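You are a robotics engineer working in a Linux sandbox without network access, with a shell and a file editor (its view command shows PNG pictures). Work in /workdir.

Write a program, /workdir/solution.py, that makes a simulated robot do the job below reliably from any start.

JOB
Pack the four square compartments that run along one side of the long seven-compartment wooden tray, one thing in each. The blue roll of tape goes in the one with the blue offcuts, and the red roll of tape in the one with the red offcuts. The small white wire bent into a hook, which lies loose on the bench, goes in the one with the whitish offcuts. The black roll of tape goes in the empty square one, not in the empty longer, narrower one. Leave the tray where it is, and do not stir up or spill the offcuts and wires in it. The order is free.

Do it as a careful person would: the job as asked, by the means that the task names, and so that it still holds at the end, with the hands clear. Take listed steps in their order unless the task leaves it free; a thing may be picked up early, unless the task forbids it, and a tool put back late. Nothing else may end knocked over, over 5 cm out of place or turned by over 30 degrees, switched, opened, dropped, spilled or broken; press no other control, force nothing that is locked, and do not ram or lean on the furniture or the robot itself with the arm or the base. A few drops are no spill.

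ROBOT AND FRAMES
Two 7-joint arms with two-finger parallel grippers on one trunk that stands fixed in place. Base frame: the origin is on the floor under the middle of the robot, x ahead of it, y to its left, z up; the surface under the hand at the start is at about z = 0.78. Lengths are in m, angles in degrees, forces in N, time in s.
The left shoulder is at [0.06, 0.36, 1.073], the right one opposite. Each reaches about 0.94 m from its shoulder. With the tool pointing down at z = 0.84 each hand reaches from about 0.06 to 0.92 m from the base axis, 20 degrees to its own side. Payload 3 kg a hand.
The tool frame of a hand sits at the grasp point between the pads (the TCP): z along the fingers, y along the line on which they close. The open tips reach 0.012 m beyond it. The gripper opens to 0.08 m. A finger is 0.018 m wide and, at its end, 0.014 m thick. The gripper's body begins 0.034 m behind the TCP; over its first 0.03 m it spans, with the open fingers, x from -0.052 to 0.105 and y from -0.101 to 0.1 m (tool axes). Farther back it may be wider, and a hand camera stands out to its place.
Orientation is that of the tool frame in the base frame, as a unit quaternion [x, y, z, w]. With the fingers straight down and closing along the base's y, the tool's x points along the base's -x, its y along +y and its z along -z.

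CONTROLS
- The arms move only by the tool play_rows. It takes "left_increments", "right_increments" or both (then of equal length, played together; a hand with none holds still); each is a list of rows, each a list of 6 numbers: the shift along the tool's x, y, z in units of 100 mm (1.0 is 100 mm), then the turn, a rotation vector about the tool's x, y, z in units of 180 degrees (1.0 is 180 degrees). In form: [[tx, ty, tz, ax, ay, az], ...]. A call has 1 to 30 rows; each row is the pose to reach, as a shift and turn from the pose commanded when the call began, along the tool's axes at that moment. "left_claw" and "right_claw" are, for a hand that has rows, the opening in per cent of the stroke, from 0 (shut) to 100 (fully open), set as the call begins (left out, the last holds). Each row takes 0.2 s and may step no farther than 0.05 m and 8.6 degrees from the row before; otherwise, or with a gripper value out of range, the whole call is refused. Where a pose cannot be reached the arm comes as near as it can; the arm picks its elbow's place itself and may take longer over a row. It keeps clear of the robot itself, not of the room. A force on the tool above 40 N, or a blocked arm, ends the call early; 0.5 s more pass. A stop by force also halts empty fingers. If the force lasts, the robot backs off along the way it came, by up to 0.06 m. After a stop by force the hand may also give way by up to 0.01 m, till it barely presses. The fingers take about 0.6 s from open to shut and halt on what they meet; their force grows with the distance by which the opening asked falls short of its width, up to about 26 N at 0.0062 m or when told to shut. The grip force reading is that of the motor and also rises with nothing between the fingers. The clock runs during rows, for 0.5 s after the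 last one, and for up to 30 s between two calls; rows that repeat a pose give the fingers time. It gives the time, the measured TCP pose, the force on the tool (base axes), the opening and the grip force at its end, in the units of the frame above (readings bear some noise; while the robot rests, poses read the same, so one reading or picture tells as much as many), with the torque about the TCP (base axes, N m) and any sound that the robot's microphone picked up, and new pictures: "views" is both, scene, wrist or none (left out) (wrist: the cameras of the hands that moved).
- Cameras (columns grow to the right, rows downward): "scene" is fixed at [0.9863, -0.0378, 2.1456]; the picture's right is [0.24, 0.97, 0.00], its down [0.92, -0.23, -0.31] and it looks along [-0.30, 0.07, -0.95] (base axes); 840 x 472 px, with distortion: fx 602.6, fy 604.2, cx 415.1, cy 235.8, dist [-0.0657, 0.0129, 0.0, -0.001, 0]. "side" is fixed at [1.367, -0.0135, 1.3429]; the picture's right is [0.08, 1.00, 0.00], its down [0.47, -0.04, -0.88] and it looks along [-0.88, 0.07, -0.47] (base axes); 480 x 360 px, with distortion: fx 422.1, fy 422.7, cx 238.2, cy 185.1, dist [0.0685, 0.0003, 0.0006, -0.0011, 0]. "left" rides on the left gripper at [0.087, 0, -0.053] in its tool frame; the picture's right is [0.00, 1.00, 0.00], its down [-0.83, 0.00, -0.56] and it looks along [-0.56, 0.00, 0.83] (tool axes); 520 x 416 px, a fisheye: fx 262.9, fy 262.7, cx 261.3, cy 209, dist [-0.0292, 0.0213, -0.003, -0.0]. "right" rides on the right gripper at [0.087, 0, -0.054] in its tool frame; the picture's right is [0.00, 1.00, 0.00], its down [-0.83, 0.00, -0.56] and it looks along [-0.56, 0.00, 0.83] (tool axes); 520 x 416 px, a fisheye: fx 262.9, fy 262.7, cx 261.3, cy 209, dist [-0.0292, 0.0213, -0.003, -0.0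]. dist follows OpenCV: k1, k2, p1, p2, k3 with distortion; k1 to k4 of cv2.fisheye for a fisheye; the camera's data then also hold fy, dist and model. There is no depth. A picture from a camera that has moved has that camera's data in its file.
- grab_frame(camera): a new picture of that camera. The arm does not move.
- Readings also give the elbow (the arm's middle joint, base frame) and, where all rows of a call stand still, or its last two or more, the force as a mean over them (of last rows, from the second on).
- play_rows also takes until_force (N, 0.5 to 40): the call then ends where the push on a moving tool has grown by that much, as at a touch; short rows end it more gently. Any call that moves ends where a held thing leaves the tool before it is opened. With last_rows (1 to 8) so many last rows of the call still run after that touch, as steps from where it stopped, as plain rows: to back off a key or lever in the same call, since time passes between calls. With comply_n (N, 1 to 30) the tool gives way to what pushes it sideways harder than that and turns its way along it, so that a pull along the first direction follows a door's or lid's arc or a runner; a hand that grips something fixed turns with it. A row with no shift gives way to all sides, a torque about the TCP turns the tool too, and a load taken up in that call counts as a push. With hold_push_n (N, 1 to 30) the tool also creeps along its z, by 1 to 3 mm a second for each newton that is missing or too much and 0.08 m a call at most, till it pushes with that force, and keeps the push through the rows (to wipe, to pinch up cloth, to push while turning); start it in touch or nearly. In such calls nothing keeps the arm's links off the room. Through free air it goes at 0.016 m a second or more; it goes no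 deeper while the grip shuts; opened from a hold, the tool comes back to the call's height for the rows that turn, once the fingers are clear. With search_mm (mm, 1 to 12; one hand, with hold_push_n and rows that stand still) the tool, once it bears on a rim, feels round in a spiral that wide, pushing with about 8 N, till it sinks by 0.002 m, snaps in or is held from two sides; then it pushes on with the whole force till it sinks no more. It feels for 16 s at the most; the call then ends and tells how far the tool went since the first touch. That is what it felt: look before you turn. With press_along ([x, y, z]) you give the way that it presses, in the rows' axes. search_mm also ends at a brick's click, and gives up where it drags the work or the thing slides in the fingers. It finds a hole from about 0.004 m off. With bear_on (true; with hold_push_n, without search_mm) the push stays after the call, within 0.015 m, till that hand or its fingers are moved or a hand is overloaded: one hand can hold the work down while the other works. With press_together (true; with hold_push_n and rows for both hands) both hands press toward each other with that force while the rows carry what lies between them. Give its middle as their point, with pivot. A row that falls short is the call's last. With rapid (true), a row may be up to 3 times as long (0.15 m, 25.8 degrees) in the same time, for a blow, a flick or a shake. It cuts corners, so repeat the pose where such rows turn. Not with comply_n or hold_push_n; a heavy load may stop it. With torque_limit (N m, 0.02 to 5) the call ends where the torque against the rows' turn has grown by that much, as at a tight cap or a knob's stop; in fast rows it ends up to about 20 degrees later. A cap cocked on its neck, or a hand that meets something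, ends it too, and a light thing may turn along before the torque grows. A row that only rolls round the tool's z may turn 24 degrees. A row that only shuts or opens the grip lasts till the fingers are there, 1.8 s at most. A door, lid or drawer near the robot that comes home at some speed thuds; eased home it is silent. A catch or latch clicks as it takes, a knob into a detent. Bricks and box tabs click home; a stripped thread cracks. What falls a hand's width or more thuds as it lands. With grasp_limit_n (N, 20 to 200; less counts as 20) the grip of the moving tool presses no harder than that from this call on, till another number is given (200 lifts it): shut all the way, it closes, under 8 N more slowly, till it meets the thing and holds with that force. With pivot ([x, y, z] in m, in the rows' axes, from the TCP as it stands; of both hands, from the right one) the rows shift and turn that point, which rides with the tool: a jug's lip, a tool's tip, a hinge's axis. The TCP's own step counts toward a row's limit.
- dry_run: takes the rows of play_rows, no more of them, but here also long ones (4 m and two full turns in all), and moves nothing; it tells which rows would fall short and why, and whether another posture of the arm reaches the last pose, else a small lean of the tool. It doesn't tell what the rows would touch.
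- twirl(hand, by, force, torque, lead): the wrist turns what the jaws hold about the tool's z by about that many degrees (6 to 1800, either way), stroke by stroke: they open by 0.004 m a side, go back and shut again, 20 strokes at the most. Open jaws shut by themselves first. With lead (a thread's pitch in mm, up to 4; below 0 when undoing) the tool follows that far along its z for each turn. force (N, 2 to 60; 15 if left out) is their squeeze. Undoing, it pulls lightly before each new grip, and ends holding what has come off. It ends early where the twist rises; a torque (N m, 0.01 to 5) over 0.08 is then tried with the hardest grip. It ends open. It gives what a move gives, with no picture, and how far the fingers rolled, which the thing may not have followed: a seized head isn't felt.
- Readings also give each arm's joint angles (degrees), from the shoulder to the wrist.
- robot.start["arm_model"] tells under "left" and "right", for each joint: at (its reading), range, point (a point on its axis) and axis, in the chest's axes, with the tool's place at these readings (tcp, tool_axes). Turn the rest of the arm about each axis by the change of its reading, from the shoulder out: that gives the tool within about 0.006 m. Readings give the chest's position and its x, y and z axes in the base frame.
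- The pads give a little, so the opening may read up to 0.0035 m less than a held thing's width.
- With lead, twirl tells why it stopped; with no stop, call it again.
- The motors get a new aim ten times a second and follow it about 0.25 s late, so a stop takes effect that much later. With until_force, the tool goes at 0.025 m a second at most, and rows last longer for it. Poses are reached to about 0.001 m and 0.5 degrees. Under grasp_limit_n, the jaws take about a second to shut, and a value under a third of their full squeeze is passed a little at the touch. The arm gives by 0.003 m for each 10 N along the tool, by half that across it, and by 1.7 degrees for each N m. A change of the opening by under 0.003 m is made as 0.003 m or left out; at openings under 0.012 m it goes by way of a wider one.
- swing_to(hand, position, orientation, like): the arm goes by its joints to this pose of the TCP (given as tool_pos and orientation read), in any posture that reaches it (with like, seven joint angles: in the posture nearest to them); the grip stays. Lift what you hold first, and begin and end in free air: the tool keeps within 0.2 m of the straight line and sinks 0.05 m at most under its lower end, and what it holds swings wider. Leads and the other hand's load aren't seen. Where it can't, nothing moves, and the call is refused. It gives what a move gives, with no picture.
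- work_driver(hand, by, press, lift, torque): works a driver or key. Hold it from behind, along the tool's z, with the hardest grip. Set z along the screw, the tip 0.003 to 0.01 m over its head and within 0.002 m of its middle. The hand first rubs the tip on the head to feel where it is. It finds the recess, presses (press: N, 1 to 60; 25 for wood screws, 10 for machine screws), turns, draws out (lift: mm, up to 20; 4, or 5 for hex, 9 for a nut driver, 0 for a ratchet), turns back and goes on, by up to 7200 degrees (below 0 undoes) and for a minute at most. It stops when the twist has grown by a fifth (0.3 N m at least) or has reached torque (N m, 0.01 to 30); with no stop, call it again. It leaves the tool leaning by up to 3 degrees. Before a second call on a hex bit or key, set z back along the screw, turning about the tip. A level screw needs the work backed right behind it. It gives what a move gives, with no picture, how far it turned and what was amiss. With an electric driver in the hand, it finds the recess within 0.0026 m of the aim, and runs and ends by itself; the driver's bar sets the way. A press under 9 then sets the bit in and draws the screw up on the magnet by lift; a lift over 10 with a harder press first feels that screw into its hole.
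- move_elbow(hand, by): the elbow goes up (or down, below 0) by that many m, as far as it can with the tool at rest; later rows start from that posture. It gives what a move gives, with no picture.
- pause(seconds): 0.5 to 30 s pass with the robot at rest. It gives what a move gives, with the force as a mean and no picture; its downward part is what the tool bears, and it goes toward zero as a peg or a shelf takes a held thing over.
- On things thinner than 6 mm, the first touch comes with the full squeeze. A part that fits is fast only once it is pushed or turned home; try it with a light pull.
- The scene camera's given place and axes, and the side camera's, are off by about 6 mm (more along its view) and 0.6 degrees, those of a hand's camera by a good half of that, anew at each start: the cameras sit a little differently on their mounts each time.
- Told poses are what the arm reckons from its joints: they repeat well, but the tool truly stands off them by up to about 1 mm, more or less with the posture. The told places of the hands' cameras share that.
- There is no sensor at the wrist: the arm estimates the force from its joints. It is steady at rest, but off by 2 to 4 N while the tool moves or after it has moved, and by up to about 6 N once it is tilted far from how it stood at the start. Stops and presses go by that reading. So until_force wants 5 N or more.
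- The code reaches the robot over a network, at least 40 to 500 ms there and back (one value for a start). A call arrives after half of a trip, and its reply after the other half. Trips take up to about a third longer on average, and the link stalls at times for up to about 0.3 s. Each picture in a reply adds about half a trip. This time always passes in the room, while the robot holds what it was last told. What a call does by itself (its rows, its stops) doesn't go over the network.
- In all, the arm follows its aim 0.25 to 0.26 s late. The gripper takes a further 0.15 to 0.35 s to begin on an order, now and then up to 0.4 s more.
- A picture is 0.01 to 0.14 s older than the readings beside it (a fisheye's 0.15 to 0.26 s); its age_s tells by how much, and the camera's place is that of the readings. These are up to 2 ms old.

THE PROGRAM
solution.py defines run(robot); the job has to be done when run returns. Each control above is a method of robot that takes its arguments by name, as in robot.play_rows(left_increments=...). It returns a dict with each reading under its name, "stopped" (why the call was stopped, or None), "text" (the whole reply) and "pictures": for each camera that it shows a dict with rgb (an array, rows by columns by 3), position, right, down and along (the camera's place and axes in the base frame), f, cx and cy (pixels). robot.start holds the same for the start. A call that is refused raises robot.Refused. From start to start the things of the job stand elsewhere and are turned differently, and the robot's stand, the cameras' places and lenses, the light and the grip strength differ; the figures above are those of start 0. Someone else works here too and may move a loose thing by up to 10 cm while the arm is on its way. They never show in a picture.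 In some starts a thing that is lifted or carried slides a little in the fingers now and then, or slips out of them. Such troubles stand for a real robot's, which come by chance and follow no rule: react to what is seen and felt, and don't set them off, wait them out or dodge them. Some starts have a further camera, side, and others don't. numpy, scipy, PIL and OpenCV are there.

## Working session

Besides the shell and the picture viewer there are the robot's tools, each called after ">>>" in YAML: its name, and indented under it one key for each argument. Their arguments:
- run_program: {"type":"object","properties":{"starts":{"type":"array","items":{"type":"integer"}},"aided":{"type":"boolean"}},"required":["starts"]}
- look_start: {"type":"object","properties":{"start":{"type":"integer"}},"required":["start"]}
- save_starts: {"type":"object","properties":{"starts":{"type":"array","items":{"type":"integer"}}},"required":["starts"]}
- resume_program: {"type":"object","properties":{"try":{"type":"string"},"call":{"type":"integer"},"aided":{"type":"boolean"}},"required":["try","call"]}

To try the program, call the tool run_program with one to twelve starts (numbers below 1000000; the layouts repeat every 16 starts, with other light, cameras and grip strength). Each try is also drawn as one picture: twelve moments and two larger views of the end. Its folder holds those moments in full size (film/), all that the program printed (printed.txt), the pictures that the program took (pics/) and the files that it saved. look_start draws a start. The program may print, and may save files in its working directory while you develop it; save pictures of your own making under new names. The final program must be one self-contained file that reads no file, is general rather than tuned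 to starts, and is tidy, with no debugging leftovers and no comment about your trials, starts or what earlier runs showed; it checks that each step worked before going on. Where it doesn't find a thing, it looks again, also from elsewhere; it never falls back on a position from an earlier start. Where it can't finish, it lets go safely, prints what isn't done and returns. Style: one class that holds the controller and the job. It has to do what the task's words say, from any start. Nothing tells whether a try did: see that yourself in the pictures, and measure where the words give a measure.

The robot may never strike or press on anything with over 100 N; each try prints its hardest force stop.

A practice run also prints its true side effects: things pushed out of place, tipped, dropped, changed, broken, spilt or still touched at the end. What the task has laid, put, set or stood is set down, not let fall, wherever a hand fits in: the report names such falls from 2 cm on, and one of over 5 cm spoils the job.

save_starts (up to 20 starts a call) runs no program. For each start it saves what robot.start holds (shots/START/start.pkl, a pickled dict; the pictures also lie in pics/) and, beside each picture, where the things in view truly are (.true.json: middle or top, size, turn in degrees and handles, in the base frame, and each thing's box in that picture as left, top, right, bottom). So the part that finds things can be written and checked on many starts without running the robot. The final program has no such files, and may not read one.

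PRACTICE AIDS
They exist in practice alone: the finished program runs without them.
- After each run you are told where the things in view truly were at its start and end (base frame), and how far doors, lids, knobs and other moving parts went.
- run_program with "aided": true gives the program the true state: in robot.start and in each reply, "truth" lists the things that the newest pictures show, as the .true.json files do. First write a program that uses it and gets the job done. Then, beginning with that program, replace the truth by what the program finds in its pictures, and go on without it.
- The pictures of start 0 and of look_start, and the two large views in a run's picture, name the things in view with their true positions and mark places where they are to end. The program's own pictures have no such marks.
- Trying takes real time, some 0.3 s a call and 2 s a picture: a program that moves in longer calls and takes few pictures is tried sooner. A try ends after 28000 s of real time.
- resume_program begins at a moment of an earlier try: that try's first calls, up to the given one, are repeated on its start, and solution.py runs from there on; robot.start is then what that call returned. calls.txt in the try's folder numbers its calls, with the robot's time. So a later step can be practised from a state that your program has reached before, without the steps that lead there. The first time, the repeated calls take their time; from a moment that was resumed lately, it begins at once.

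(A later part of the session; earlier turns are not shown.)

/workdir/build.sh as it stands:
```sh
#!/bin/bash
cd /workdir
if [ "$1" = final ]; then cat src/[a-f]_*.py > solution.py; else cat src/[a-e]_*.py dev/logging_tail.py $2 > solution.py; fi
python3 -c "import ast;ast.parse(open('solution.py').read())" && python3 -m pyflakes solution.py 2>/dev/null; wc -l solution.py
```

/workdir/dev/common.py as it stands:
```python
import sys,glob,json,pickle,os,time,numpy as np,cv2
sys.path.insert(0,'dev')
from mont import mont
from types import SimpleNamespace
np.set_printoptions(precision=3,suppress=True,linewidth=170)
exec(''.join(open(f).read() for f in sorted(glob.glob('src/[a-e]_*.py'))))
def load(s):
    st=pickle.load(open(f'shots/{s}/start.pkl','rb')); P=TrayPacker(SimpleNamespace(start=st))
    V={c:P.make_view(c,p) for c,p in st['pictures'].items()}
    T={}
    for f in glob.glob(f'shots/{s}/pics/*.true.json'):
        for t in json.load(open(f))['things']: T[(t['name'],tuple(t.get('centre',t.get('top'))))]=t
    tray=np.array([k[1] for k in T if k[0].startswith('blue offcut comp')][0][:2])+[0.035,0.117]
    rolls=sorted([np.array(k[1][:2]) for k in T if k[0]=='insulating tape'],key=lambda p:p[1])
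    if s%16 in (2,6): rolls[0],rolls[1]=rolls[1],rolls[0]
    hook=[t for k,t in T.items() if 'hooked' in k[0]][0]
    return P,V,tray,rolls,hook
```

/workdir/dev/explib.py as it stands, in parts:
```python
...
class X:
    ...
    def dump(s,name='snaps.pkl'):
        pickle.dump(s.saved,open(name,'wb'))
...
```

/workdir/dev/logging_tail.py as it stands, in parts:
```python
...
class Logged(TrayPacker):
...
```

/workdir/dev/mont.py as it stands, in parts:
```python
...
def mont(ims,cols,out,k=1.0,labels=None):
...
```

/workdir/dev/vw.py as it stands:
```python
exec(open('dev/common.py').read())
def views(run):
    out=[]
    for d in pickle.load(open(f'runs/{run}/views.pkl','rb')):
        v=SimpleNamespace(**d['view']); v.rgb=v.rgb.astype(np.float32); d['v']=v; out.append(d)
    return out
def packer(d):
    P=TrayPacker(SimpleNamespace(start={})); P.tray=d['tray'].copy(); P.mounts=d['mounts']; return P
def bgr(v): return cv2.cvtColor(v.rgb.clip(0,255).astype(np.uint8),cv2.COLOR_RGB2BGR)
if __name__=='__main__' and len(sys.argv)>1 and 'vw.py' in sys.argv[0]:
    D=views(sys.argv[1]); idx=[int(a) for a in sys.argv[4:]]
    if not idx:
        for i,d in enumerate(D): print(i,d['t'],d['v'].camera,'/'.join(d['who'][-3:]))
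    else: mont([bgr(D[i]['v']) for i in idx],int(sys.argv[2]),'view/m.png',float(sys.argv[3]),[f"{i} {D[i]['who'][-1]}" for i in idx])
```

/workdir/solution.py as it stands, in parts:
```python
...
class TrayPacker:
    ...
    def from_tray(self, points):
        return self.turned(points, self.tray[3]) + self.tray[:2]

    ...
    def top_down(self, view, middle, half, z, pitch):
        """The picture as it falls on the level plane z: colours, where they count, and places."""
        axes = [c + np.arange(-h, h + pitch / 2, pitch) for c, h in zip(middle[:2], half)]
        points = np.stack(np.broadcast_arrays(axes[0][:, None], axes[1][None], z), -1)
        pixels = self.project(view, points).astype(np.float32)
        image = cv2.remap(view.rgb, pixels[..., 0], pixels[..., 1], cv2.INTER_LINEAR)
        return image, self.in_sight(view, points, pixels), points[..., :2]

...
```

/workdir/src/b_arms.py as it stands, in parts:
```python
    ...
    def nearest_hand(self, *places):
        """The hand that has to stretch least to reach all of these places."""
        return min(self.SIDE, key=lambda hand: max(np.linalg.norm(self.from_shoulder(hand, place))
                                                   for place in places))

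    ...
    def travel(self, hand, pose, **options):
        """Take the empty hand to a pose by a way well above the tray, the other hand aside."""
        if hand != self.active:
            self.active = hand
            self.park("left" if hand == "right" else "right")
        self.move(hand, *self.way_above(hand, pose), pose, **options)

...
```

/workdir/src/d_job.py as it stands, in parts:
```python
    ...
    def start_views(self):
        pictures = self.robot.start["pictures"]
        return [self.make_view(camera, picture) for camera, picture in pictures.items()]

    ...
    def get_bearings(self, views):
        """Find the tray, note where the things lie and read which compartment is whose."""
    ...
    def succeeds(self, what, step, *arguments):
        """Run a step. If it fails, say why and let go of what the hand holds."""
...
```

>>> run_program:
  starts: [81,82,84,87,88,89,90,91,93,96]

```text
start 81: the program ran to its end; ended at 235 s after 118 calls; force stops 0; side effects: none; picture: runs/012_start81/film.png
truly, at the start (base frame, m): insulating tape middle [0.655, 0.399, 0.789], turned 162.0 degrees; empty square compartment top [0.645, 0.165, 0.784], turned 0.0 degrees; hooked white wire middle [0.501, 0.255, 0.782], turned -8.0 degrees; white offcut compartment top [0.645, 0.085, 0.784], turned 0.0 degrees; insulating tape middle [0.492, -0.107, 0.789], turned 101.0 degrees; red offcut compartment top [0.645, 0.009, 0.784], turned 0.0 degrees; insulating tape middle [0.51, -0.328, 0.789], turned -149.0 degrees; blue offcut compartment top [0.645, -0.067, 0.784], turned 0.0 degrees; blue insulation offcut middle [0.655, -0.099, 0.786], turned 15.0 degrees; blue insulation offcut middle [0.648, -0.095, 0.786], turned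 17.0 degrees; short blue wire middle [0.656, -0.062, 0.793], turned 74.0 degrees; blue insulation offcut middle [0.656, -0.077, 0.786], turned 73.0 degrees; blue insulation offcut middle [0.648, -0.064, 0.79], turned 95.0 degrees; blue insulation offcut middle [0.637, -0.073, 0.787], turned 19.0 degrees; blue insulation offcut middle [0.623, -0.068, 0.788], turned 144.0 degrees; blue insulation offcut middle [0.626, -0.073, 0.786], turned 36.0 degrees
truly, at the end (base frame, m): insulating tape middle [0.645, 0.165, 0.793], turned 161.0 degrees; empty square compartment top [0.645, 0.165, 0.784], turned 0.0 degrees; hooked white wire middle [0.663, 0.084, 0.789], turned 30.0 degrees; white offcut compartment top [0.645, 0.085, 0.784], turned 0.0 degrees; insulating tape middle [0.646, 0.011, 0.805], turned 97.0 degrees; red offcut compartment top [0.645, 0.009, 0.784], turned 0.0 degrees; insulating tape middle [0.646, -0.067, 0.803], turned -150.0 degrees; blue offcut compartment top [0.645, -0.067, 0.784], turned 0.0 degrees
All four are packed.

start 82: the program ran to its end; ended at 234 s after 124 calls; force stops 0; side effects: none; picture: runs/012_start82/film.png
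truly, at the start (base frame, m): insulating tape middle [0.559, 0.405, 0.789], turned -161.0 degrees; empty square compartment top [0.695, 0.115, 0.784], turned 0.0 degrees; hooked white wire middle [0.622, 0.338, 0.782], turned -16.0 degrees; white offcut compartment top [0.695, 0.036, 0.784], turned 0.0 degrees; insulating tape middle [0.528, -0.3, 0.789], turned -41.0 degrees; red offcut compartment top [0.695, -0.041, 0.784], turned 0.0 degrees; insulating tape middle [0.525, -0.194, 0.789], turned 98.0 degrees; blue offcut compartment top [0.695, -0.117, 0.784], turned 0.0 degrees; short blue wire middle [0.706, -0.112, 0.793], turned 74.0 degrees; short white wire middle [0.697, -0.024, 0.795], turned 34.0 degrees; short white wire middle [0.774, -0.043, 0.818], turned 9.0 degrees; short white wire middle [0.775, -0.016, 0.833], turned 28.0 degrees; long offcut tray middle [0.73, 0.0, 0.812], turned 0.0 degrees; short blue wire middle [0.761, 0.008, 0.83], turned 120.0 degrees; short white wire middle [0.776, -0.002, 0.835], turned 55.0 degrees; short blue wire middle [0.763, 0.014, 0.831], turned 135.0 degrees
truly, at the end (base frame, m): insulating tape middle [0.696, 0.115, 0.793], turned -158.0 degrees; empty square compartment top [0.695, 0.115, 0.784], turned 0.0 degrees; hooked white wire middle [0.696, 0.043, 0.792], turned -86.0 degrees; white offcut compartment top [0.695, 0.036, 0.784], turned 0.0 degrees; insulating tape middle [0.697, -0.039, 0.806], turned -40.0 degrees; red offcut compartment top [0.695, -0.041, 0.784], turned 0.0 degrees; insulating tape middle [0.693, -0.116, 0.801], turned 92.0 degrees; blue offcut compartment top [0.695, -0.117, 0.784], turned 0.0 degrees
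truly, parts that move: pliers handle turns from 0 (shut) to 30 (open) degrees: 0 at the start, 0 to 0 on the way, 0 at the end; tester power switch turns from -7 (shut) to 7 (open) degrees: -7 at the start, -7 to -7 on the way, -7 at the end
red roll: it is not lying where it was just seen
All four are packed.

start 84: the program ran to its end; ended at 260 s after 118 calls; force stops 0; side effects: none; picture: runs/012_start84/film.png
truly, at the start (base frame, m): insulating tape middle [0.747, 0.352, 0.789], turned 80.0 degrees; empty square compartment top [0.745, 0.115, 0.784], turned 0.0 degrees; hooked white wire middle [0.551, 0.041, 0.782], turned 96.0 degrees; white offcut compartment top [0.745, 0.035, 0.784], turned 0.0 degrees; insulating tape middle [0.745, -0.247, 0.789], turned 137.0 degrees; red offcut compartment top [0.745, -0.041, 0.784], turned 0.0 degrees; insulating tape middle [0.679, -0.423, 0.789], turned 51.0 degrees; blue offcut compartment top [0.745, -0.117, 0.784], turned 0.0 degrees; white insulation offcut middle [0.749, 0.04, 0.789], turned 79.0 degrees; short blue wire middle [0.803, 0.03, 0.823], turned 69.0 degrees; short blue wire middle [0.808, 0.024, 0.829], turned 142.0 degrees; short blue wire middle [0.813, 0.014, 0.831], turned 135.0 degrees; short blue wire middle [0.811, 0.008, 0.83], turned 120.0 degrees; short red wire middle [0.824, 0.044, 0.821], turned 43.0 degrees; short blue wire middle [0.804, 0.003, 0.823], turned 85.0 degrees; red insulation offcut middle [0.74, -0.008, 0.788], turned 4.0 degrees
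truly, at the end (base frame, m): insulating tape middle [0.744, 0.115, 0.793], turned 82.0 degrees; empty square compartment top [0.745, 0.115, 0.784], turned 0.0 degrees; hooked white wire middle [0.763, 0.034, 0.789], turned 28.0 degrees; white offcut compartment top [0.745, 0.035, 0.784], turned 0.0 degrees; insulating tape middle [0.746, -0.039, 0.806], turned 76.0 degrees; red offcut compartment top [0.745, -0.041, 0.784], turned 0.0 degrees; insulating tape middle [0.743, -0.117, 0.801], turned 49.0 degrees; blue offcut compartment top [0.745, -0.117, 0.784], turned 0.0 degrees
truly, parts that move: pliers handle turns from 0 (shut) to 30 (open) degrees: 0 at the start, 0 to 0 on the way, 0 at the end
All four are packed.

start 87: the program ran to its end; ended at 204 s after 117 calls; force stops 0; side effects: none; picture: runs/012_start87/film.png
truly, at the start (base frame, m): insulating tape middle [0.502, 0.309, 0.789], turned -178.0 degrees; empty square compartment top [0.695, 0.115, 0.784], turned 0.0 degrees; hooked white wire middle [0.517, 0.104, 0.782], turned -162.0 degrees; white offcut compartment top [0.695, 0.035, 0.784], turned 0.0 degrees; insulating tape middle [0.53, 0.03, 0.789], turned 118.0 degrees; red offcut compartment top [0.695, -0.041, 0.784], turned 0.0 degrees; insulating tape middle [0.573, -0.435, 0.789], turned 128.0 degrees; blue offcut compartment top [0.695, -0.117, 0.784], turned 0.0 degrees; short red wire middle [0.795, -0.366, 0.782], turned -116.0 degrees; short blue wire middle [0.706, -0.112, 0.793], turned 74.0 degrees; orange combination pliers middle [0.863, -0.395, 0.789], turned 21.0 degrees; red insulation offcut middle [0.708, -0.055, 0.793], turned 96.0 degrees; pliers handle middle [0.853, -0.425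, 0.789], turned to 0.0 degrees (shut 0.0, open 30.0); short white wire middle [0.774, -0.044, 0.818], turned 9.0 degrees; short white wire middle [0.697, -0.024, 0.795], turned 34.0 degrees; short white wire middle [0.775, -0.016, 0.833], turned 28.0 degrees
truly, at the end (base frame, m): insulating tape middle [0.695, 0.115, 0.793], turned 179.0 degrees; empty square compartment top [0.695, 0.115, 0.784], turned 0.0 degrees; hooked white wire middle [0.676, 0.036, 0.787], turned -155.0 degrees; white offcut compartment top [0.695, 0.035, 0.784], turned 0.0 degrees; insulating tape middle [0.695, -0.04, 0.804], turned 130.0 degrees; red offcut compartment top [0.695, -0.041, 0.784], turned 0.0 degrees; insulating tape middle [0.695, -0.116, 0.802], turned 124.0 degrees; blue offcut compartment top [0.695, -0.117, 0.784], turned 0.0 degrees
truly, parts that move: pliers handle turns from 0 (shut) to 30 (open) degrees: 0 at the start, 0 to 0 on the way, 0 at the end
All four are packed.

start 88: the program ran to its end; ended at 221 s after 121 calls; force stops 0; side effects: none; picture: runs/012_start88/film.png
truly, at the start (base frame, m): insulating tape middle [0.585, 0.476, 0.789], turned 64.0 degrees; empty square compartment top [0.695, 0.115, 0.784], turned 0.0 degrees; hooked white wire middle [0.553, 0.247, 0.782], turned -26.0 degrees; white offcut compartment top [0.695, 0.035, 0.784], turned 0.0 degrees; insulating tape middle [0.57, -0.071, 0.789], turned 109.0 degrees; red offcut compartment top [0.695, -0.041, 0.784], turned 0.0 degrees; insulating tape middle [0.619, -0.226, 0.789], turned -103.0 degrees; blue offcut compartment top [0.695, -0.117, 0.784], turned 0.0 degrees; short blue wire middle [0.706, -0.112, 0.793], turned 74.0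 degrees; red insulation offcut middle [0.681, -0.059, 0.788], turned 122.0 degrees; red insulation offcut middle [0.697, -0.048, 0.792], turned 60.0 degrees; red insulation offcut middle [0.708, -0.055, 0.793], turned 96.0 degrees; short blue wire middle [0.74, -0.013, 0.818], turned 90.0 degrees; short white wire middle [0.774, -0.044, 0.818], turned 9.0 degrees; long offcut tray middle [0.73, 0.0, 0.812], turned 0.0 degrees; short white wire middle [0.775, -0.016, 0.833], turned 28.0 degrees
truly, at the end (base frame, m): insulating tape middle [0.694, 0.115, 0.793], turned 60.0 degrees; empty square compartment top [0.695, 0.115, 0.784], turned 0.0 degrees; hooked white wire middle [0.695, 0.045, 0.791], turned -92.0 degrees; white offcut compartment top [0.695, 0.035, 0.784], turned 0.0 degrees; insulating tape middle [0.696, -0.04, 0.805], turned 108.0 degrees; red offcut compartment top [0.695, -0.041, 0.784], turned 0.0 degrees; insulating tape middle [0.696, -0.117, 0.8], turned -106.0 degrees; blue offcut compartment top [0.695, -0.117, 0.784], turned 0.0 degrees
truly, parts that move: tester power switch turns from -7 (shut) to 7 (open) degrees: -7 at the start, -7 to -7 on the way, -7 at the end
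blue roll: it is not lying where it was just seen
All four are packed.

start 89: the program ran to its end; ended at 215 s after 120 calls; force stops 0; side effects: none; picture: runs/012_start89/film.png
truly, at the start (base frame, m): insulating tape middle [0.524, 0.43, 0.789], turned -120.0 degrees; empty square compartment top [0.695, 0.115, 0.784], turned 0.0 degrees; hooked white wire middle [0.5, 0.073, 0.782], turned 91.0 degrees; white offcut compartment top [0.695, 0.036, 0.784], turned 0.0 degrees; insulating tape middle [0.578, -0.029, 0.789], turned 164.0 degrees; red offcut compartment top [0.695, -0.041, 0.784], turned 0.0 degrees; insulating tape middle [0.69, -0.402, 0.789], turned 118.0 degrees; blue offcut compartment top [0.695, -0.117, 0.784], turned 0.0 degrees; short blue wire middle [0.758, 0.024, 0.829], turned 142.0 degrees; short blue wire middle [0.763, 0.014, 0.831], turned 135.0 degrees; long offcut tray middle [0.73, 0.0, 0.812], turned 0.0 degrees; short white wire middle [0.776, -0.002, 0.835], turned 55.0 degrees; taped red wire bundle middle [0.748, 0.005, 0.809], turned 90.0 degrees; taped white wire bundle middle [0.769, 0.047, 0.792], turned 0.0 degrees; short white wire middle [0.697, -0.024, 0.795], turned 34.0 degrees; short white wire middle [0.775, -0.016, 0.833], turned 28.0 degrees
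truly, at the end (base frame, m): insulating tape middle [0.696, 0.116, 0.793], turned -132.0 degrees; empty square compartment top [0.695, 0.115, 0.784], turned 0.0 degrees; hooked white wire middle [0.711, 0.032, 0.789], turned 23.0 degrees; white offcut compartment top [0.695, 0.036, 0.784], turned 0.0 degrees; insulating tape middle [0.696, -0.039, 0.805], turned 160.0 degrees; red offcut compartment top [0.695, -0.041, 0.784], turned 0.0 degrees; insulating tape middle [0.694, -0.116, 0.802], turned 116.0 degrees; blue offcut compartment top [0.695, -0.117, 0.784], turned 0.0 degrees
truly, parts that move: pliers handle turns from 0 (shut) to 30 (open) degrees: 0 at the start, 0 to 0 on the way, 0 at the end; tester power switch turns from -7 (shut) to 7 (open) degrees: -7 at the start, -7 to -7 on the way, -7 at the end
All four are packed.

start 90: the program ran to its end; ended at 240 s after 124 calls; force stops 0; side effects: none; picture: runs/012_start90/film.png
truly, at the start (base frame, m): insulating tape middle [0.62, 0.405, 0.789], turned -112.0 degrees; empty square compartment top [0.695, 0.065, 0.784], turned 0.0 degrees; hooked white wire middle [0.536, 0.288, 0.782], turned 159.0 degrees; white offcut compartment top [0.695, -0.015, 0.784], turned 0.0 degrees; insulating tape middle [0.572, -0.037, 0.789], turned 116.0 degrees; red offcut compartment top [0.695, -0.091, 0.784], turned 0.0 degrees; insulating tape middle [0.723, -0.278, 0.789], turned 55.0 degrees; blue offcut compartment top [0.695, -0.167, 0.784], turned 0.0 degrees; blue insulation offcut middle [0.68, -0.163, 0.786], turned -6.0 degrees; blue insulation offcut middle [0.689, -0.148, 0.788], turned 50.0 degrees; blue insulation offcut middle [0.698, -0.164, 0.79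], turned 95.0 degrees; red insulation offcut middle [0.681, -0.109, 0.788], turned 122.0 degrees; short blue wire middle [0.706, -0.162, 0.793], turned 74.0 degrees; blue insulation offcut middle [0.698, -0.195, 0.786], turned 17.0 degrees; blue insulation offcut middle [0.705, -0.199, 0.786], turned 15.0 degrees; blue insulation offcut middle [0.706, -0.177, 0.786], turned 73.0 degrees
truly, at the end (base frame, m): insulating tape middle [0.694, 0.065, 0.793], turned -116.0 degrees; empty square compartment top [0.695, 0.065, 0.784], turned 0.0 degrees; hooked white wire middle [0.696, -0.025, 0.789], turned 93.0 degrees; white offcut compartment top [0.695, -0.015, 0.784], turned 0.0 degrees; insulating tape middle [0.696, -0.09, 0.805], turned 119.0 degrees; red offcut compartment top [0.695, -0.091, 0.784], turned 0.0 degrees; insulating tape middle [0.69, -0.167, 0.8], turned -27.0 degrees; blue offcut compartment top [0.695, -0.167, 0.784], turned 0.0 degrees
truly, parts that move: tester power switch turns from -7 (shut) to 7 (open) degrees: -7 at the start, -7 to -7 on the way, -7 at the end
All four are packed.

start 91: the program ran to its end; ended at 266 s after 119 calls; force stops 0; side effects: none; picture: runs/012_start91/film.png
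truly, at the start (base frame, m): insulating tape middle [0.674, 0.324, 0.789], turned -164.0 degrees; empty square compartment top [0.745, 0.115, 0.784], turned 0.0 degrees; hooked white wire middle [0.581, 0.216, 0.782], turned 4.0 degrees; white offcut compartment top [0.745, 0.036, 0.784], turned 0.0 degrees; insulating tape middle [0.568, -0.19, 0.789], turned -158.0 degrees; red offcut compartment top [0.745, -0.041, 0.784], turned 0.0 degrees; insulating tape middle [0.721, -0.311, 0.789], turned -18.0 degrees; blue offcut compartment top [0.745, -0.117, 0.784], turned 0.0 degrees; white insulation offcut middle [0.735, 0.056, 0.789], turned 45.0 degrees; white insulation offcut middle [0.754, 0.064, 0.789], turned -175.0 degrees; white insulation offcut middle [0.755, 0.055, 0.791], turned 94.0 degrees; short blue wire middle [0.795, 0.033, 0.82], turned 99.0 degrees; short green wire middle [0.807, 0.035, 0.823], turned 104.0 degrees; short blue wire middle [0.803, 0.03, 0.823], turned 69.0 degrees; short blue wire middle [0.808, 0.024, 0.829], turned 142.0 degrees; white insulation offcut middle [0.758, 0.045, 0.792], turned 59.0 degrees
truly, at the end (base frame, m): insulating tape middle [0.744, 0.116, 0.793], turned -163.0 degrees; empty square compartment top [0.745, 0.115, 0.784], turned 0.0 degrees; hooked white wire middle [0.762, 0.036, 0.789], turned 23.0 degrees; white offcut compartment top [0.745, 0.036, 0.784], turned 0.0 degrees; insulating tape middle [0.746, -0.039, 0.805], turned -156.0 degrees; red offcut compartment top [0.745, -0.041, 0.784], turned 0.0 degrees; insulating tape middle [0.743, -0.116, 0.802], turned -21.0 degrees; blue offcut compartment top [0.745, -0.117, 0.784], turned 0.0 degrees
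All four are packed.

start 93: the program ran to its end; ended at 211 s after 119 calls; force stops 0; side effects: none; picture: runs/012_start93/film.png
truly, at the start (base frame, m): insulating tape middle [0.634, 0.454, 0.789], turned -177.0 degrees; empty square compartment top [0.645, 0.115, 0.784], turned 0.0 degrees; hooked white wire middle [0.498, 0.178, 0.782], turned -18.0 degrees; white offcut compartment top [0.645, 0.035, 0.784], turned 0.0 degrees; insulating tape middle [0.539, 0.104, 0.789], turned 91.0 degrees; red offcut compartment top [0.645, -0.041, 0.784], turned 0.0 degrees; insulating tape middle [0.606, -0.464, 0.789], turned -135.0 degrees; blue offcut compartment top [0.645, -0.117, 0.784], turned 0.0 degrees; short blue wire middle [0.656, -0.112, 0.793], turned 74.0 degrees; short red wire middle [0.745, -0.366, 0.782], turned -116.0 degrees; orange combination pliers middle [0.813, -0.395, 0.789], turned 21.0 degrees; short blue wire middle [0.708, 0.024, 0.829], turned 142.0 degrees; short white wire middle [0.725, -0.016, 0.833], turned 28.0 degrees; short blue wire middle [0.713, 0.014, 0.831], turned 135.0 degrees; pliers handle middle [0.803, -0.425, 0.789], turned to 0.0 degrees (shut 0.0, open 30.0); short red wire middle [0.737, -0.024, 0.825], turned 58.0 degrees
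truly, at the end (base frame, m): insulating tape middle [0.644, 0.115, 0.793], turned 180.0 degrees; empty square compartment top [0.645, 0.115, 0.784], turned 0.0 degrees; hooked white wire middle [0.646, 0.044, 0.791], turned -89.0 degrees; white offcut compartment top [0.645, 0.035, 0.784], turned 0.0 degrees; insulating tape middle [0.645, -0.039, 0.805], turned 89.0 degrees; red offcut compartment top [0.645, -0.041, 0.784], turned 0.0 degrees; insulating tape middle [0.641, -0.116, 0.801], turned -137.0 degrees; blue offcut compartment top [0.645, -0.117, 0.784], turned 0.0 degrees; tall blue housing middle [0.765, 0.535, 0.812], turned -104.0 degrees
truly, parts that move: pliers handle turns from 0 (shut) to 30 (open) degrees: 0 at the start, 0 to 0 on the way, 0 at the end; tester power switch turns from -7 (shut) to 7 (open) degrees: -7 at the start, -7 to -7 on the way, -7 at the end
All four are packed.

start 96: the program ran to its end; ended at 225 s after 127 calls; force stops 0; side effects: none; picture: runs/012_start96/film.png
truly, at the start (base frame, m): insulating tape middle [0.583, 0.424, 0.789], turned 52.0 degrees; empty square compartment top [0.695, 0.115, 0.784], turned 0.0 degrees; hooked white wire middle [0.517, 0.122, 0.782], turned -17.0 degrees; white offcut compartment top [0.695, 0.036, 0.784], turned 0.0 degrees; insulating tape middle [0.725, -0.242, 0.789], turned -175.0 degrees; red offcut compartment top [0.695, -0.041, 0.784], turned 0.0 degrees; insulating tape middle [0.539, -0.334, 0.789], turned -169.0 degrees; blue offcut compartment top [0.695, -0.117, 0.784], turned 0.0 degrees; short blue wire middle [0.758, 0.024, 0.829], turned 142.0 degrees; short blue wire middle [0.706, -0.112, 0.793], turned 74.0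 degrees; short blue wire middle [0.763, 0.014, 0.831], turned 135.0 degrees; short white wire middle [0.697, -0.024, 0.795], turned 34.0 degrees; long offcut tray middle [0.73, 0.0, 0.812], turned 0.0 degrees; short blue wire middle [0.761, 0.008, 0.83], turned 120.0 degrees; taped red wire bundle middle [0.748, 0.005, 0.809], turned 90.0 degrees; short white wire middle [0.776, -0.002, 0.835], turned 55.0 degrees
truly, at the end (base frame, m): insulating tape middle [0.695, 0.115, 0.793], turned 60.0 degrees; empty square compartment top [0.695, 0.115, 0.784], turned 0.0 degrees; hooked white wire middle [0.687, 0.039, 0.787], turned -97.0 degrees; white offcut compartment top [0.695, 0.036, 0.784], turned 0.0 degrees; insulating tape middle [0.696, -0.04, 0.805], turned 115.0 degrees; red offcut compartment top [0.695, -0.041, 0.784], turned 0.0 degrees; insulating tape middle [0.691, -0.116, 0.801], turned -171.0 degrees; blue offcut compartment top [0.695, -0.117, 0.784], turned 0.0 degrees
truly, parts that move: pliers handle turns from 0 (shut) to 30 (open) degrees: 0 at the start, 0 to 0 on the way, 0 at the end; tester power switch turns from -7 (shut) to 7 (open) degrees: -7 at the start, -7 to -7 on the way, -7 at the end
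black roll: it is not lying where it was just seen
All four are packed.
```

```bash
cd /workdir; cp solution.py dev/sol_012.py; python3 - <<'EOF'
import glob,re,numpy as np
for f in sorted(glob.glob('runs/012_*/log.txt')):
    L=open(f).read().splitlines(); o=f[9:17]+' '
    gaps=[];cur=None
    for l in L:
        m=re.search(r'\] (\S+) [rl] \[(.*?)\] gap (\S+) F (\[.*?\]) ?(.*)',l)
        if m:
            p=[float(x) for x in m[2].split()]; g=float(m[3])*1000
            if m[1]=='take_up/grip': cur=[g,g,g]; 
            elif cur and m[1] in('carry/move','set_down/feel'): cur[1]=min(cur[1],g);cur[2]=max(cur[2],g); z=p[2]
            elif cur and m[1]=='set_down/grip': o+=f' | gap {cur[0]:.1f} ({cur[1]:.1f}-{cur[2]:.1f}) z {z:.4f}'; cur=None
        m=re.search(r'added white (\S+)',l)
        if m: o+=' white '+m[1]
    sh=[min(map(float,re.findall(r'\[([^\[]*)\]$',l)[0].split())) for l in L if 'fit calibrate' in l]
    rs=[min(map(float,re.findall(r'\[([^\[]*)\]$',l)[0].split())) for l in L if 'fit fit_roll' in l or 'fit fit_hook' in l]
    print(o,'cal',sh,'fits',sorted(rs)[:2], 'regrips',sum('set_down/grip' in l for l in L)-8)
EOF
cat > dev/t_stir.py <<'EOF'
exec(open('dev/vw.py').read())
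ims=[]
for run in sys.argv[1:]:
    D=views(run); I=[d for d in D if 'inspect' in d['who']]; row=[]
    cal=D[1]; P=packer(I[0])
    def crop(d,sq,z=0.79):
        P=packer(d if d['mounts'] else I[0]); im,_,_=P.top_down(d['v'],P.from_tray(P.SQUARES[sq]),(0.04,0.04),z,0.0005); return cv2.cvtColor(np.clip(im*1.3,0,255).astype(np.uint8),cv2.COLOR_RGB2BGR)
    ims+=[crop(D[2],0),crop(I[0],0),crop(I[0],1),crop(I[1],1),crop(I[2],3),crop(I[-2],2),crop(I[-1],2)]
mont(ims,7,'view/m.png',1.2)
EOF
python3 dev/t_stir.py 012_start81 012_start82 012_start87 012_start90 012_start96
```

```text
start81/  | gap 3.8 (3.8-3.8) z 0.8165 | gap 2.8 (2.8-2.9) z 0.8216 | gap 2.8 (2.8-2.9) z 0.8110 | gap 3.1 (2.0-3.1) z 0.8107 white 231.75 cal [0.96, 0.93] fits [1.0, 1.0] regrips 0
start82/  | gap 3.5 (3.5-3.8) z 0.8164 | gap 3.5 (3.5-3.8) z 0.8225 | gap 3.5 (3.5-3.8) z 0.8118 | gap 3.2 (3.2-3.2) z 0.8113 white 172.75 cal [0.98, 0.93] fits [0.0, 1.0] regrips 0
start84/  | gap 2.7 (2.7-2.8) z 0.8164 | gap 2.7 (2.7-2.9) z 0.8230 | gap 2.7 (2.7-2.9) z 0.8122 | gap 3.2 (2.0-3.2) z 0.8119 white 174.5 cal [0.97, 0.88] fits [1.0, 1.0] regrips 0
start87/  | gap 3.2 (3.2-3.2) z 0.8162 | gap 3.6 (3.6-4.0) z 0.8217 | gap 3.6 (3.6-3.6) z 0.8101 | gap 3.2 (3.2-3.2) z 0.8108 white 116.25 cal [0.97, 0.95] fits [1.0, 1.0] regrips 0
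start88/  | gap 3.3 (3.3-3.3) z 0.8164 | gap 3.3 (3.3-3.5) z 0.8216 | gap 3.7 (3.7-3.7) z 0.8122 | gap 2.4 (2.4-2.4) z 0.8121 white 153.25 cal [0.97, 0.96] fits [0.0, 1.0] regrips 0
start89/  | gap 3.4 (3.4-3.4) z 0.8166 | gap 2.9 (2.9-2.9) z 0.8210 | gap 3.6 (3.6-3.6) z 0.8109 | gap 3.1 (3.1-3.1) z 0.8112 white 183.75 cal [0.91, 0.95] fits [1.0, 1.0] regrips 0
start90/  | gap 3.1 (3.1-3.2) z 0.8160 | gap 3.7 (3.7-3.7) z 0.8219 | gap 3.2 (3.2-3.4) z 0.8125 | gap 2.3 (2.3-2.3) z 0.8114 white 212.25 cal [0.96, 0.96] fits [1.0, 1.0] regrips 0
start91/  | gap 3.2 (3.2-3.4) z 0.8155 | gap 3.4 (3.4-3.6) z 0.8223 | gap 3.1 (3.1-3.4) z 0.8130 | gap 2.7 (2.0-2.7) z 0.8118 white 179.25 cal [0.92, 0.95] fits [1.0, 1.0] regrips 0
start93/  | gap 2.8 (2.8-3.0) z 0.8167 | gap 3.7 (3.7-3.7) z 0.8231 | gap 3.2 (3.2-3.5) z 0.8121 | gap 3.2 (3.2-3.2) z 0.8117 white 148.75 cal [0.97, 0.96] fits [1.0, 1.0] regrips 0
start96/  | gap 3.4 (3.4-3.6) z 0.8163 | gap 3.4 (3.4-3.6) z 0.8232 | gap 3.6 (3.6-3.9) z 0.8125 | gap 3.1 (3.1-3.1) z 0.8121 white 219.25 cal [0.97, 0.94] fits [0.04, 1.0] regrips 0
```

View /workdir/view/m.png

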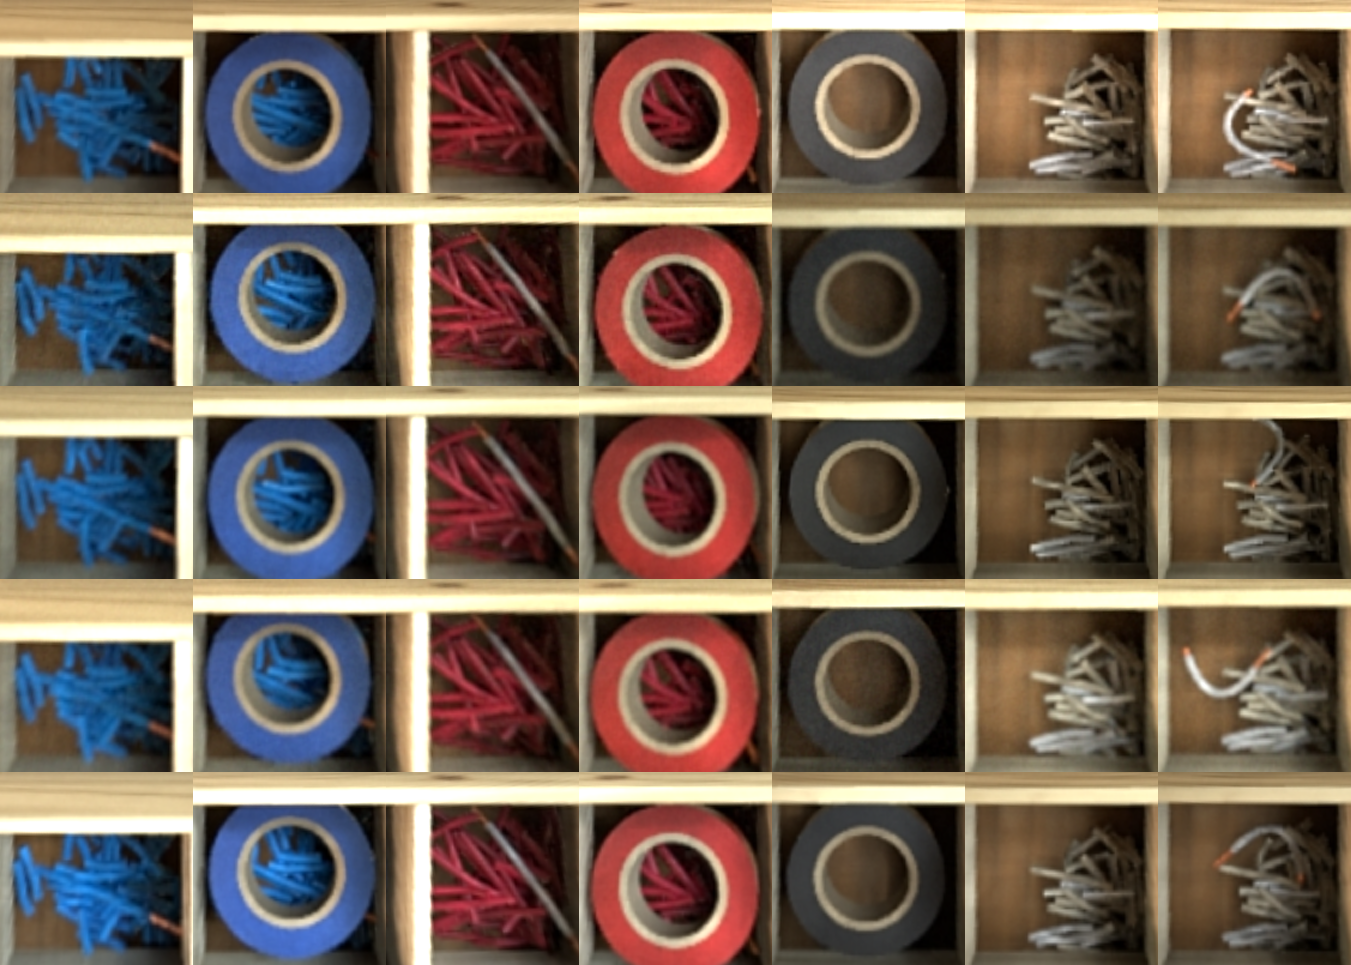

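```bash
cd /workdir && grep -A12 "=== pack hook" runs/012_start81/log.txt | tail -0; grep -E "gap 0.00[23]" runs/012_start81/log.txt | tail -9 | cut -c1-140; cat > dev/x_stir.py <<'EOF'

def run(robot):
    p = Logged(robot); p.saved = []; p.log = open('log.txt', 'w')
    p.get_bearings(p.start_views())
    def collect(name):
        T = {}; g = p.from_tray(p.goals[name]); h = p.nearest_hand(g)
        for dx, dy, z in ((0.07, 0, 0.90), (0.05, 0.025, 0.89), (0.05, -0.025, 0.89), (0.09, 0.0, 0.885)):
            p.travel(h, np.r_[g + [dx, dy], z, 0, 0], hold=2, opening=0.0)
            for t in robot.grab_frame(camera=h)['truth']:
                if 'centre' in t and 'size' in t and np.abs(np.array(t['centre'][:2]) - g).max() < 0.04: T[(t['name'], tuple(t['centre']))] = t
        return list(T.values())
    out = {}
    for name in ('blue', 'red', 'hook'):
        a = collect(name)
        for k in range(3):
            if p.succeeds(name, p.pack, name, 0): break
        out[name] = (a, collect(name))
    pickle.dump(out, open('stir.pkl', 'wb'))
EOF
./build.sh dev dev/x_stir.py
```

```text
[ 182.6] set_down/feel l [ 0.645   0.1647  0.811  -0.2292 -0.0007] gap 0.0029 F [-1.0, 1.7, -0.3] 
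[ 207.3] take_up/grip l [  0.4852   0.2588   0.7924 -76.3531   0.0708] gap 0.0031 F [0.7, 1.0, -0.7] 
[ 208.8] carry/move l [  0.485    0.2589   0.8219 -76.3531   0.0708] gap 0.0031 F [0.0, 0.6, 0.1] 
[ 211.2] carry/move l [  0.5481   0.0846   0.8229 -45.4337  -0.1058] gap 0.002 F [-1.3, 1.4, 0.8] 
[ 212.4] carry/move l [  0.5477   0.0849   0.8694 -45.0282  -0.1058] gap 0.002 F [1.0, 2.7, -0.2] 
[ 214.3] carry/move l [  0.6457   0.0842   0.8701 -45.0283   0.1497] gap 0.002 F [0.0, 0.4, -0.1] 
[ 215.8] carry/move l [  0.6447   0.0847   0.8701 -45.0283   0.1497] gap 0.002 F [0.9, 0.4, 0.5] 
[ 218.4] set_down/feel l [  0.6458   0.0852   0.8287 -45.1333   0.1854] gap 0.002 F [0.2, 1.7, 0.8] 
[ 222.7] set_down/feel l [  0.6449   0.0858   0.8107 -45.6447  -0.3168] gap 0.002 F [0.0, 0.9, -2.0] 
940 solution.py
```

>>> run_program:
  starts: [81,93]
  aided: true

```text
start 81: the program ran to its end; ended at 252 s after 144 calls; force stops 0; side effects: none; picture: runs/013_start81/film.png
truly, at the start (base frame, m): insulating tape middle [0.655, 0.399, 0.789], turned 162.0 degrees; empty square compartment top [0.645, 0.165, 0.784], turned 0.0 degrees; hooked white wire middle [0.501, 0.255, 0.782], turned -8.0 degrees; white offcut compartment top [0.645, 0.085, 0.784], turned 0.0 degrees; insulating tape middle [0.492, -0.107, 0.789], turned 101.0 degrees; red offcut compartment top [0.645, 0.009, 0.784], turned 0.0 degrees; insulating tape middle [0.51, -0.328, 0.789], turned -149.0 degrees; blue offcut compartment top [0.645, -0.067, 0.784], turned 0.0 degrees; blue insulation offcut middle [0.655, -0.099, 0.786], turned 15.0 degrees; blue insulation offcut middle [0.648, -0.095, 0.786], turned 17.0 degrees; short blue wire middle [0.656, -0.062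, 0.793], turned 74.0 degrees; blue insulation offcut middle [0.656, -0.077, 0.786], turned 73.0 degrees; blue insulation offcut middle [0.648, -0.064, 0.79], turned 95.0 degrees; blue insulation offcut middle [0.637, -0.073, 0.787], turned 19.0 degrees; blue insulation offcut middle [0.623, -0.068, 0.788], turned 144.0 degrees; blue insulation offcut middle [0.626, -0.073, 0.786], turned 36.0 degrees
truly, at the end (base frame, m): insulating tape middle [0.655, 0.399, 0.789], turned 162.0 degrees; empty square compartment top [0.645, 0.165, 0.784], turned 0.0 degrees; hooked white wire middle [0.661, 0.081, 0.789], turned 21.0 degrees; white offcut compartment top [0.645, 0.085, 0.784], turned 0.0 degrees; insulating tape middle [0.647, 0.01, 0.805], turned 101.0 degrees; red offcut compartment top [0.645, 0.009, 0.784], turned 0.0 degrees; insulating tape middle [0.64, -0.066, 0.801], turned -169.0 degrees; blue offcut compartment top [0.645, -0.067, 0.784], turned 0.0 degrees; short blue wire middle [0.726, 0.07, 0.83], turned 132.0 degrees; short blue wire middle [0.719, 0.073, 0.828], turned 124.0 degrees; short blue wire middle [0.714, 0.064, 0.831], turned 135.0 degrees; short white wire middle [0.726, 0.048, 0.835], turned 55.0 degrees; short blue wire middle [0.742, 0.087, 0.822], turned 78.0 degrees; short blue wire middle [0.714, 0.081, 0.827], turned 93.0 degrees; short red wire middle [0.724, 0.09, 0.821], turned 88.0 degrees; short white wire middle [0.734, 0.054, 0.829], turned 85.0 degrees

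start 93: the program ran to its end; ended at 217 s after 139 calls; force stops 0; side effects: none; picture: runs/013_start93/film.png
truly, at the start (base frame, m): insulating tape middle [0.634, 0.454, 0.789], turned -177.0 degrees; empty square compartment top [0.645, 0.115, 0.784], turned 0.0 degrees; hooked white wire middle [0.498, 0.178, 0.782], turned -18.0 degrees; white offcut compartment top [0.645, 0.035, 0.784], turned 0.0 degrees; insulating tape middle [0.539, 0.104, 0.789], turned 91.0 degrees; red offcut compartment top [0.645, -0.041, 0.784], turned 0.0 degrees; insulating tape middle [0.606, -0.464, 0.789], turned -135.0 degrees; blue offcut compartment top [0.645, -0.117, 0.784], turned 0.0 degrees; short blue wire middle [0.656, -0.112, 0.793], turned 74.0 degrees; short red wire middle [0.745, -0.366, 0.782], turned -116.0 degrees; orange combination pliers middle [0.813, -0.395, 0.789], turned 21.0 degrees; short blue wire middle [0.708, 0.024, 0.829], turned 142.0 degrees; short white wire middle [0.725, -0.016, 0.833], turned 28.0 degrees; short blue wire middle [0.713, 0.014, 0.831], turned 135.0 degrees; pliers handle middle [0.803, -0.425, 0.789], turned to 0.0 degrees (shut 0.0, open 30.0); short red wire middle [0.737, -0.024, 0.825], turned 58.0 degrees
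truly, at the end (base frame, m): insulating tape middle [0.634, 0.454, 0.789], turned -177.0 degrees; empty square compartment top [0.645, 0.115, 0.784], turned 0.0 degrees; hooked white wire middle [0.643, 0.047, 0.791], turned -94.0 degrees; white offcut compartment top [0.645, 0.035, 0.784], turned 0.0 degrees; insulating tape middle [0.645, -0.039, 0.805], turned 85.0 degrees; red offcut compartment top [0.645, -0.041, 0.784], turned 0.0 degrees; insulating tape middle [0.643, -0.116, 0.801], turned -141.0 degrees; blue offcut compartment top [0.645, -0.117, 0.784], turned 0.0 degrees; short blue wire middle [0.726, 0.02, 0.83], turned 132.0 degrees; short blue wire middle [0.719, 0.023, 0.828], turned 124.0 degrees; short blue wire middle [0.714, 0.014, 0.831], turned 135.0 degrees; short white wire middle [0.726, -0.002, 0.835], turned 55.0 degrees; short blue wire middle [0.742, 0.037, 0.822], turned 78.0 degrees; short blue wire middle [0.714, 0.031, 0.827], turned 93.0 degrees; short red wire middle [0.724, 0.04, 0.821], turned 88.0 degrees; short blue wire middle [0.708, 0.024, 0.829], turned 142.0 degrees
truly, parts that move: pliers handle turns from 0 (shut) to 30 (open) degrees: 0 at the start, 0 to 0 on the way, 0 at the end
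```

```bash
cd /workdir; cat > dev/t_stir2.py <<'EOF'
import pickle,sys,numpy as np
from scipy.optimize import linear_sum_assignment
for run in sys.argv[1:]:
    out=pickle.load(open(f'runs/{run}/stir.pkl','rb'))
    for name,(a,b) in out.items():
        a=[t for t in a if 'tape' not in t['name'] and 'hooked' not in t['name']]; b=[t for t in b if 'tape' not in t['name'] and 'hooked' not in t['name']]
        C=np.array([[np.linalg.norm(np.subtract(s['centre'],t['centre']))*1000+1000*(s['name']!=t['name'])+3000*np.abs(np.subtract(s['size'],t['size'])).sum() for t in b] for s in a])
        i,j=linear_sum_assignment(C)
        print(run,name,len(a),len(b),' '.join(f"{np.linalg.norm(np.subtract(a[x]['centre'],b[y]['centre']))*1000:.0f}mm/{(b[y]['yaw']-a[x]['yaw']+180)%360-180:.0f}deg"+('' if a[x]['size']==b[y]['size'] else '?')+('W' if 'wire' in a[x]['name'] else '') for x,y in zip(i,j)))
EOF
python3 dev/t_stir2.py 013_start81 013_start93; grep -h "set_down/feel" runs/013_start81/log.txt | cut -c1-130
```

```text
013_start81 blue 8 8 32mm/7deg? 40mm/-56deg? 16mm/4deg? 5mm/-5degW 4mm/-4deg? 25mm/20deg? 20mm/118deg? 12mm/-78deg?
[  79.5] set_down/feel r [ 0.6457 -0.067   0.8296  0.115   0.2294] gap 0.0038 F [0.3, 0.1, 0.7] 
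[  83.9] set_down/feel r [ 0.6458 -0.0673  0.8168  0.1148 -0.1148] gap 0.0038 F [-0.3, -0.1, 1.1] stopped in row 18 (right hand): 
[ 172.5] set_down/feel l [ 0.6453  0.009   0.8292 -0.3427  0.3427] gap 0.0029 F [-0.1, 0.4, 0.2] 
[ 175.6] set_down/feel l [ 0.6457  0.0087  0.8219 -0.2292  0.0002] gap 0.0029 F [0.4, 0.9, 1.3] stopped in row 12 (left hand): the
[ 230.3] set_down/feel l [  0.6452   0.0852   0.8293 -45.0288  -0.2374] gap 0.0034 F [1.5, 0.5, 0.7] 
[ 234.9] set_down/feel l [  0.6446   0.0845   0.8113 -45.0279  -0.1678] gap 0.0034 F [0.6, 1.9, 0.3] Traceback (most recent call last):
  File "/workdir/dev/t_stir2.py", line 8, in <module>
    i,j=linear_sum_assignment(C)
        ~~~~~~~~~~~~~~~~~~~~~^^^
ValueError: expected a matrix (2-D array), got a 1 array
```

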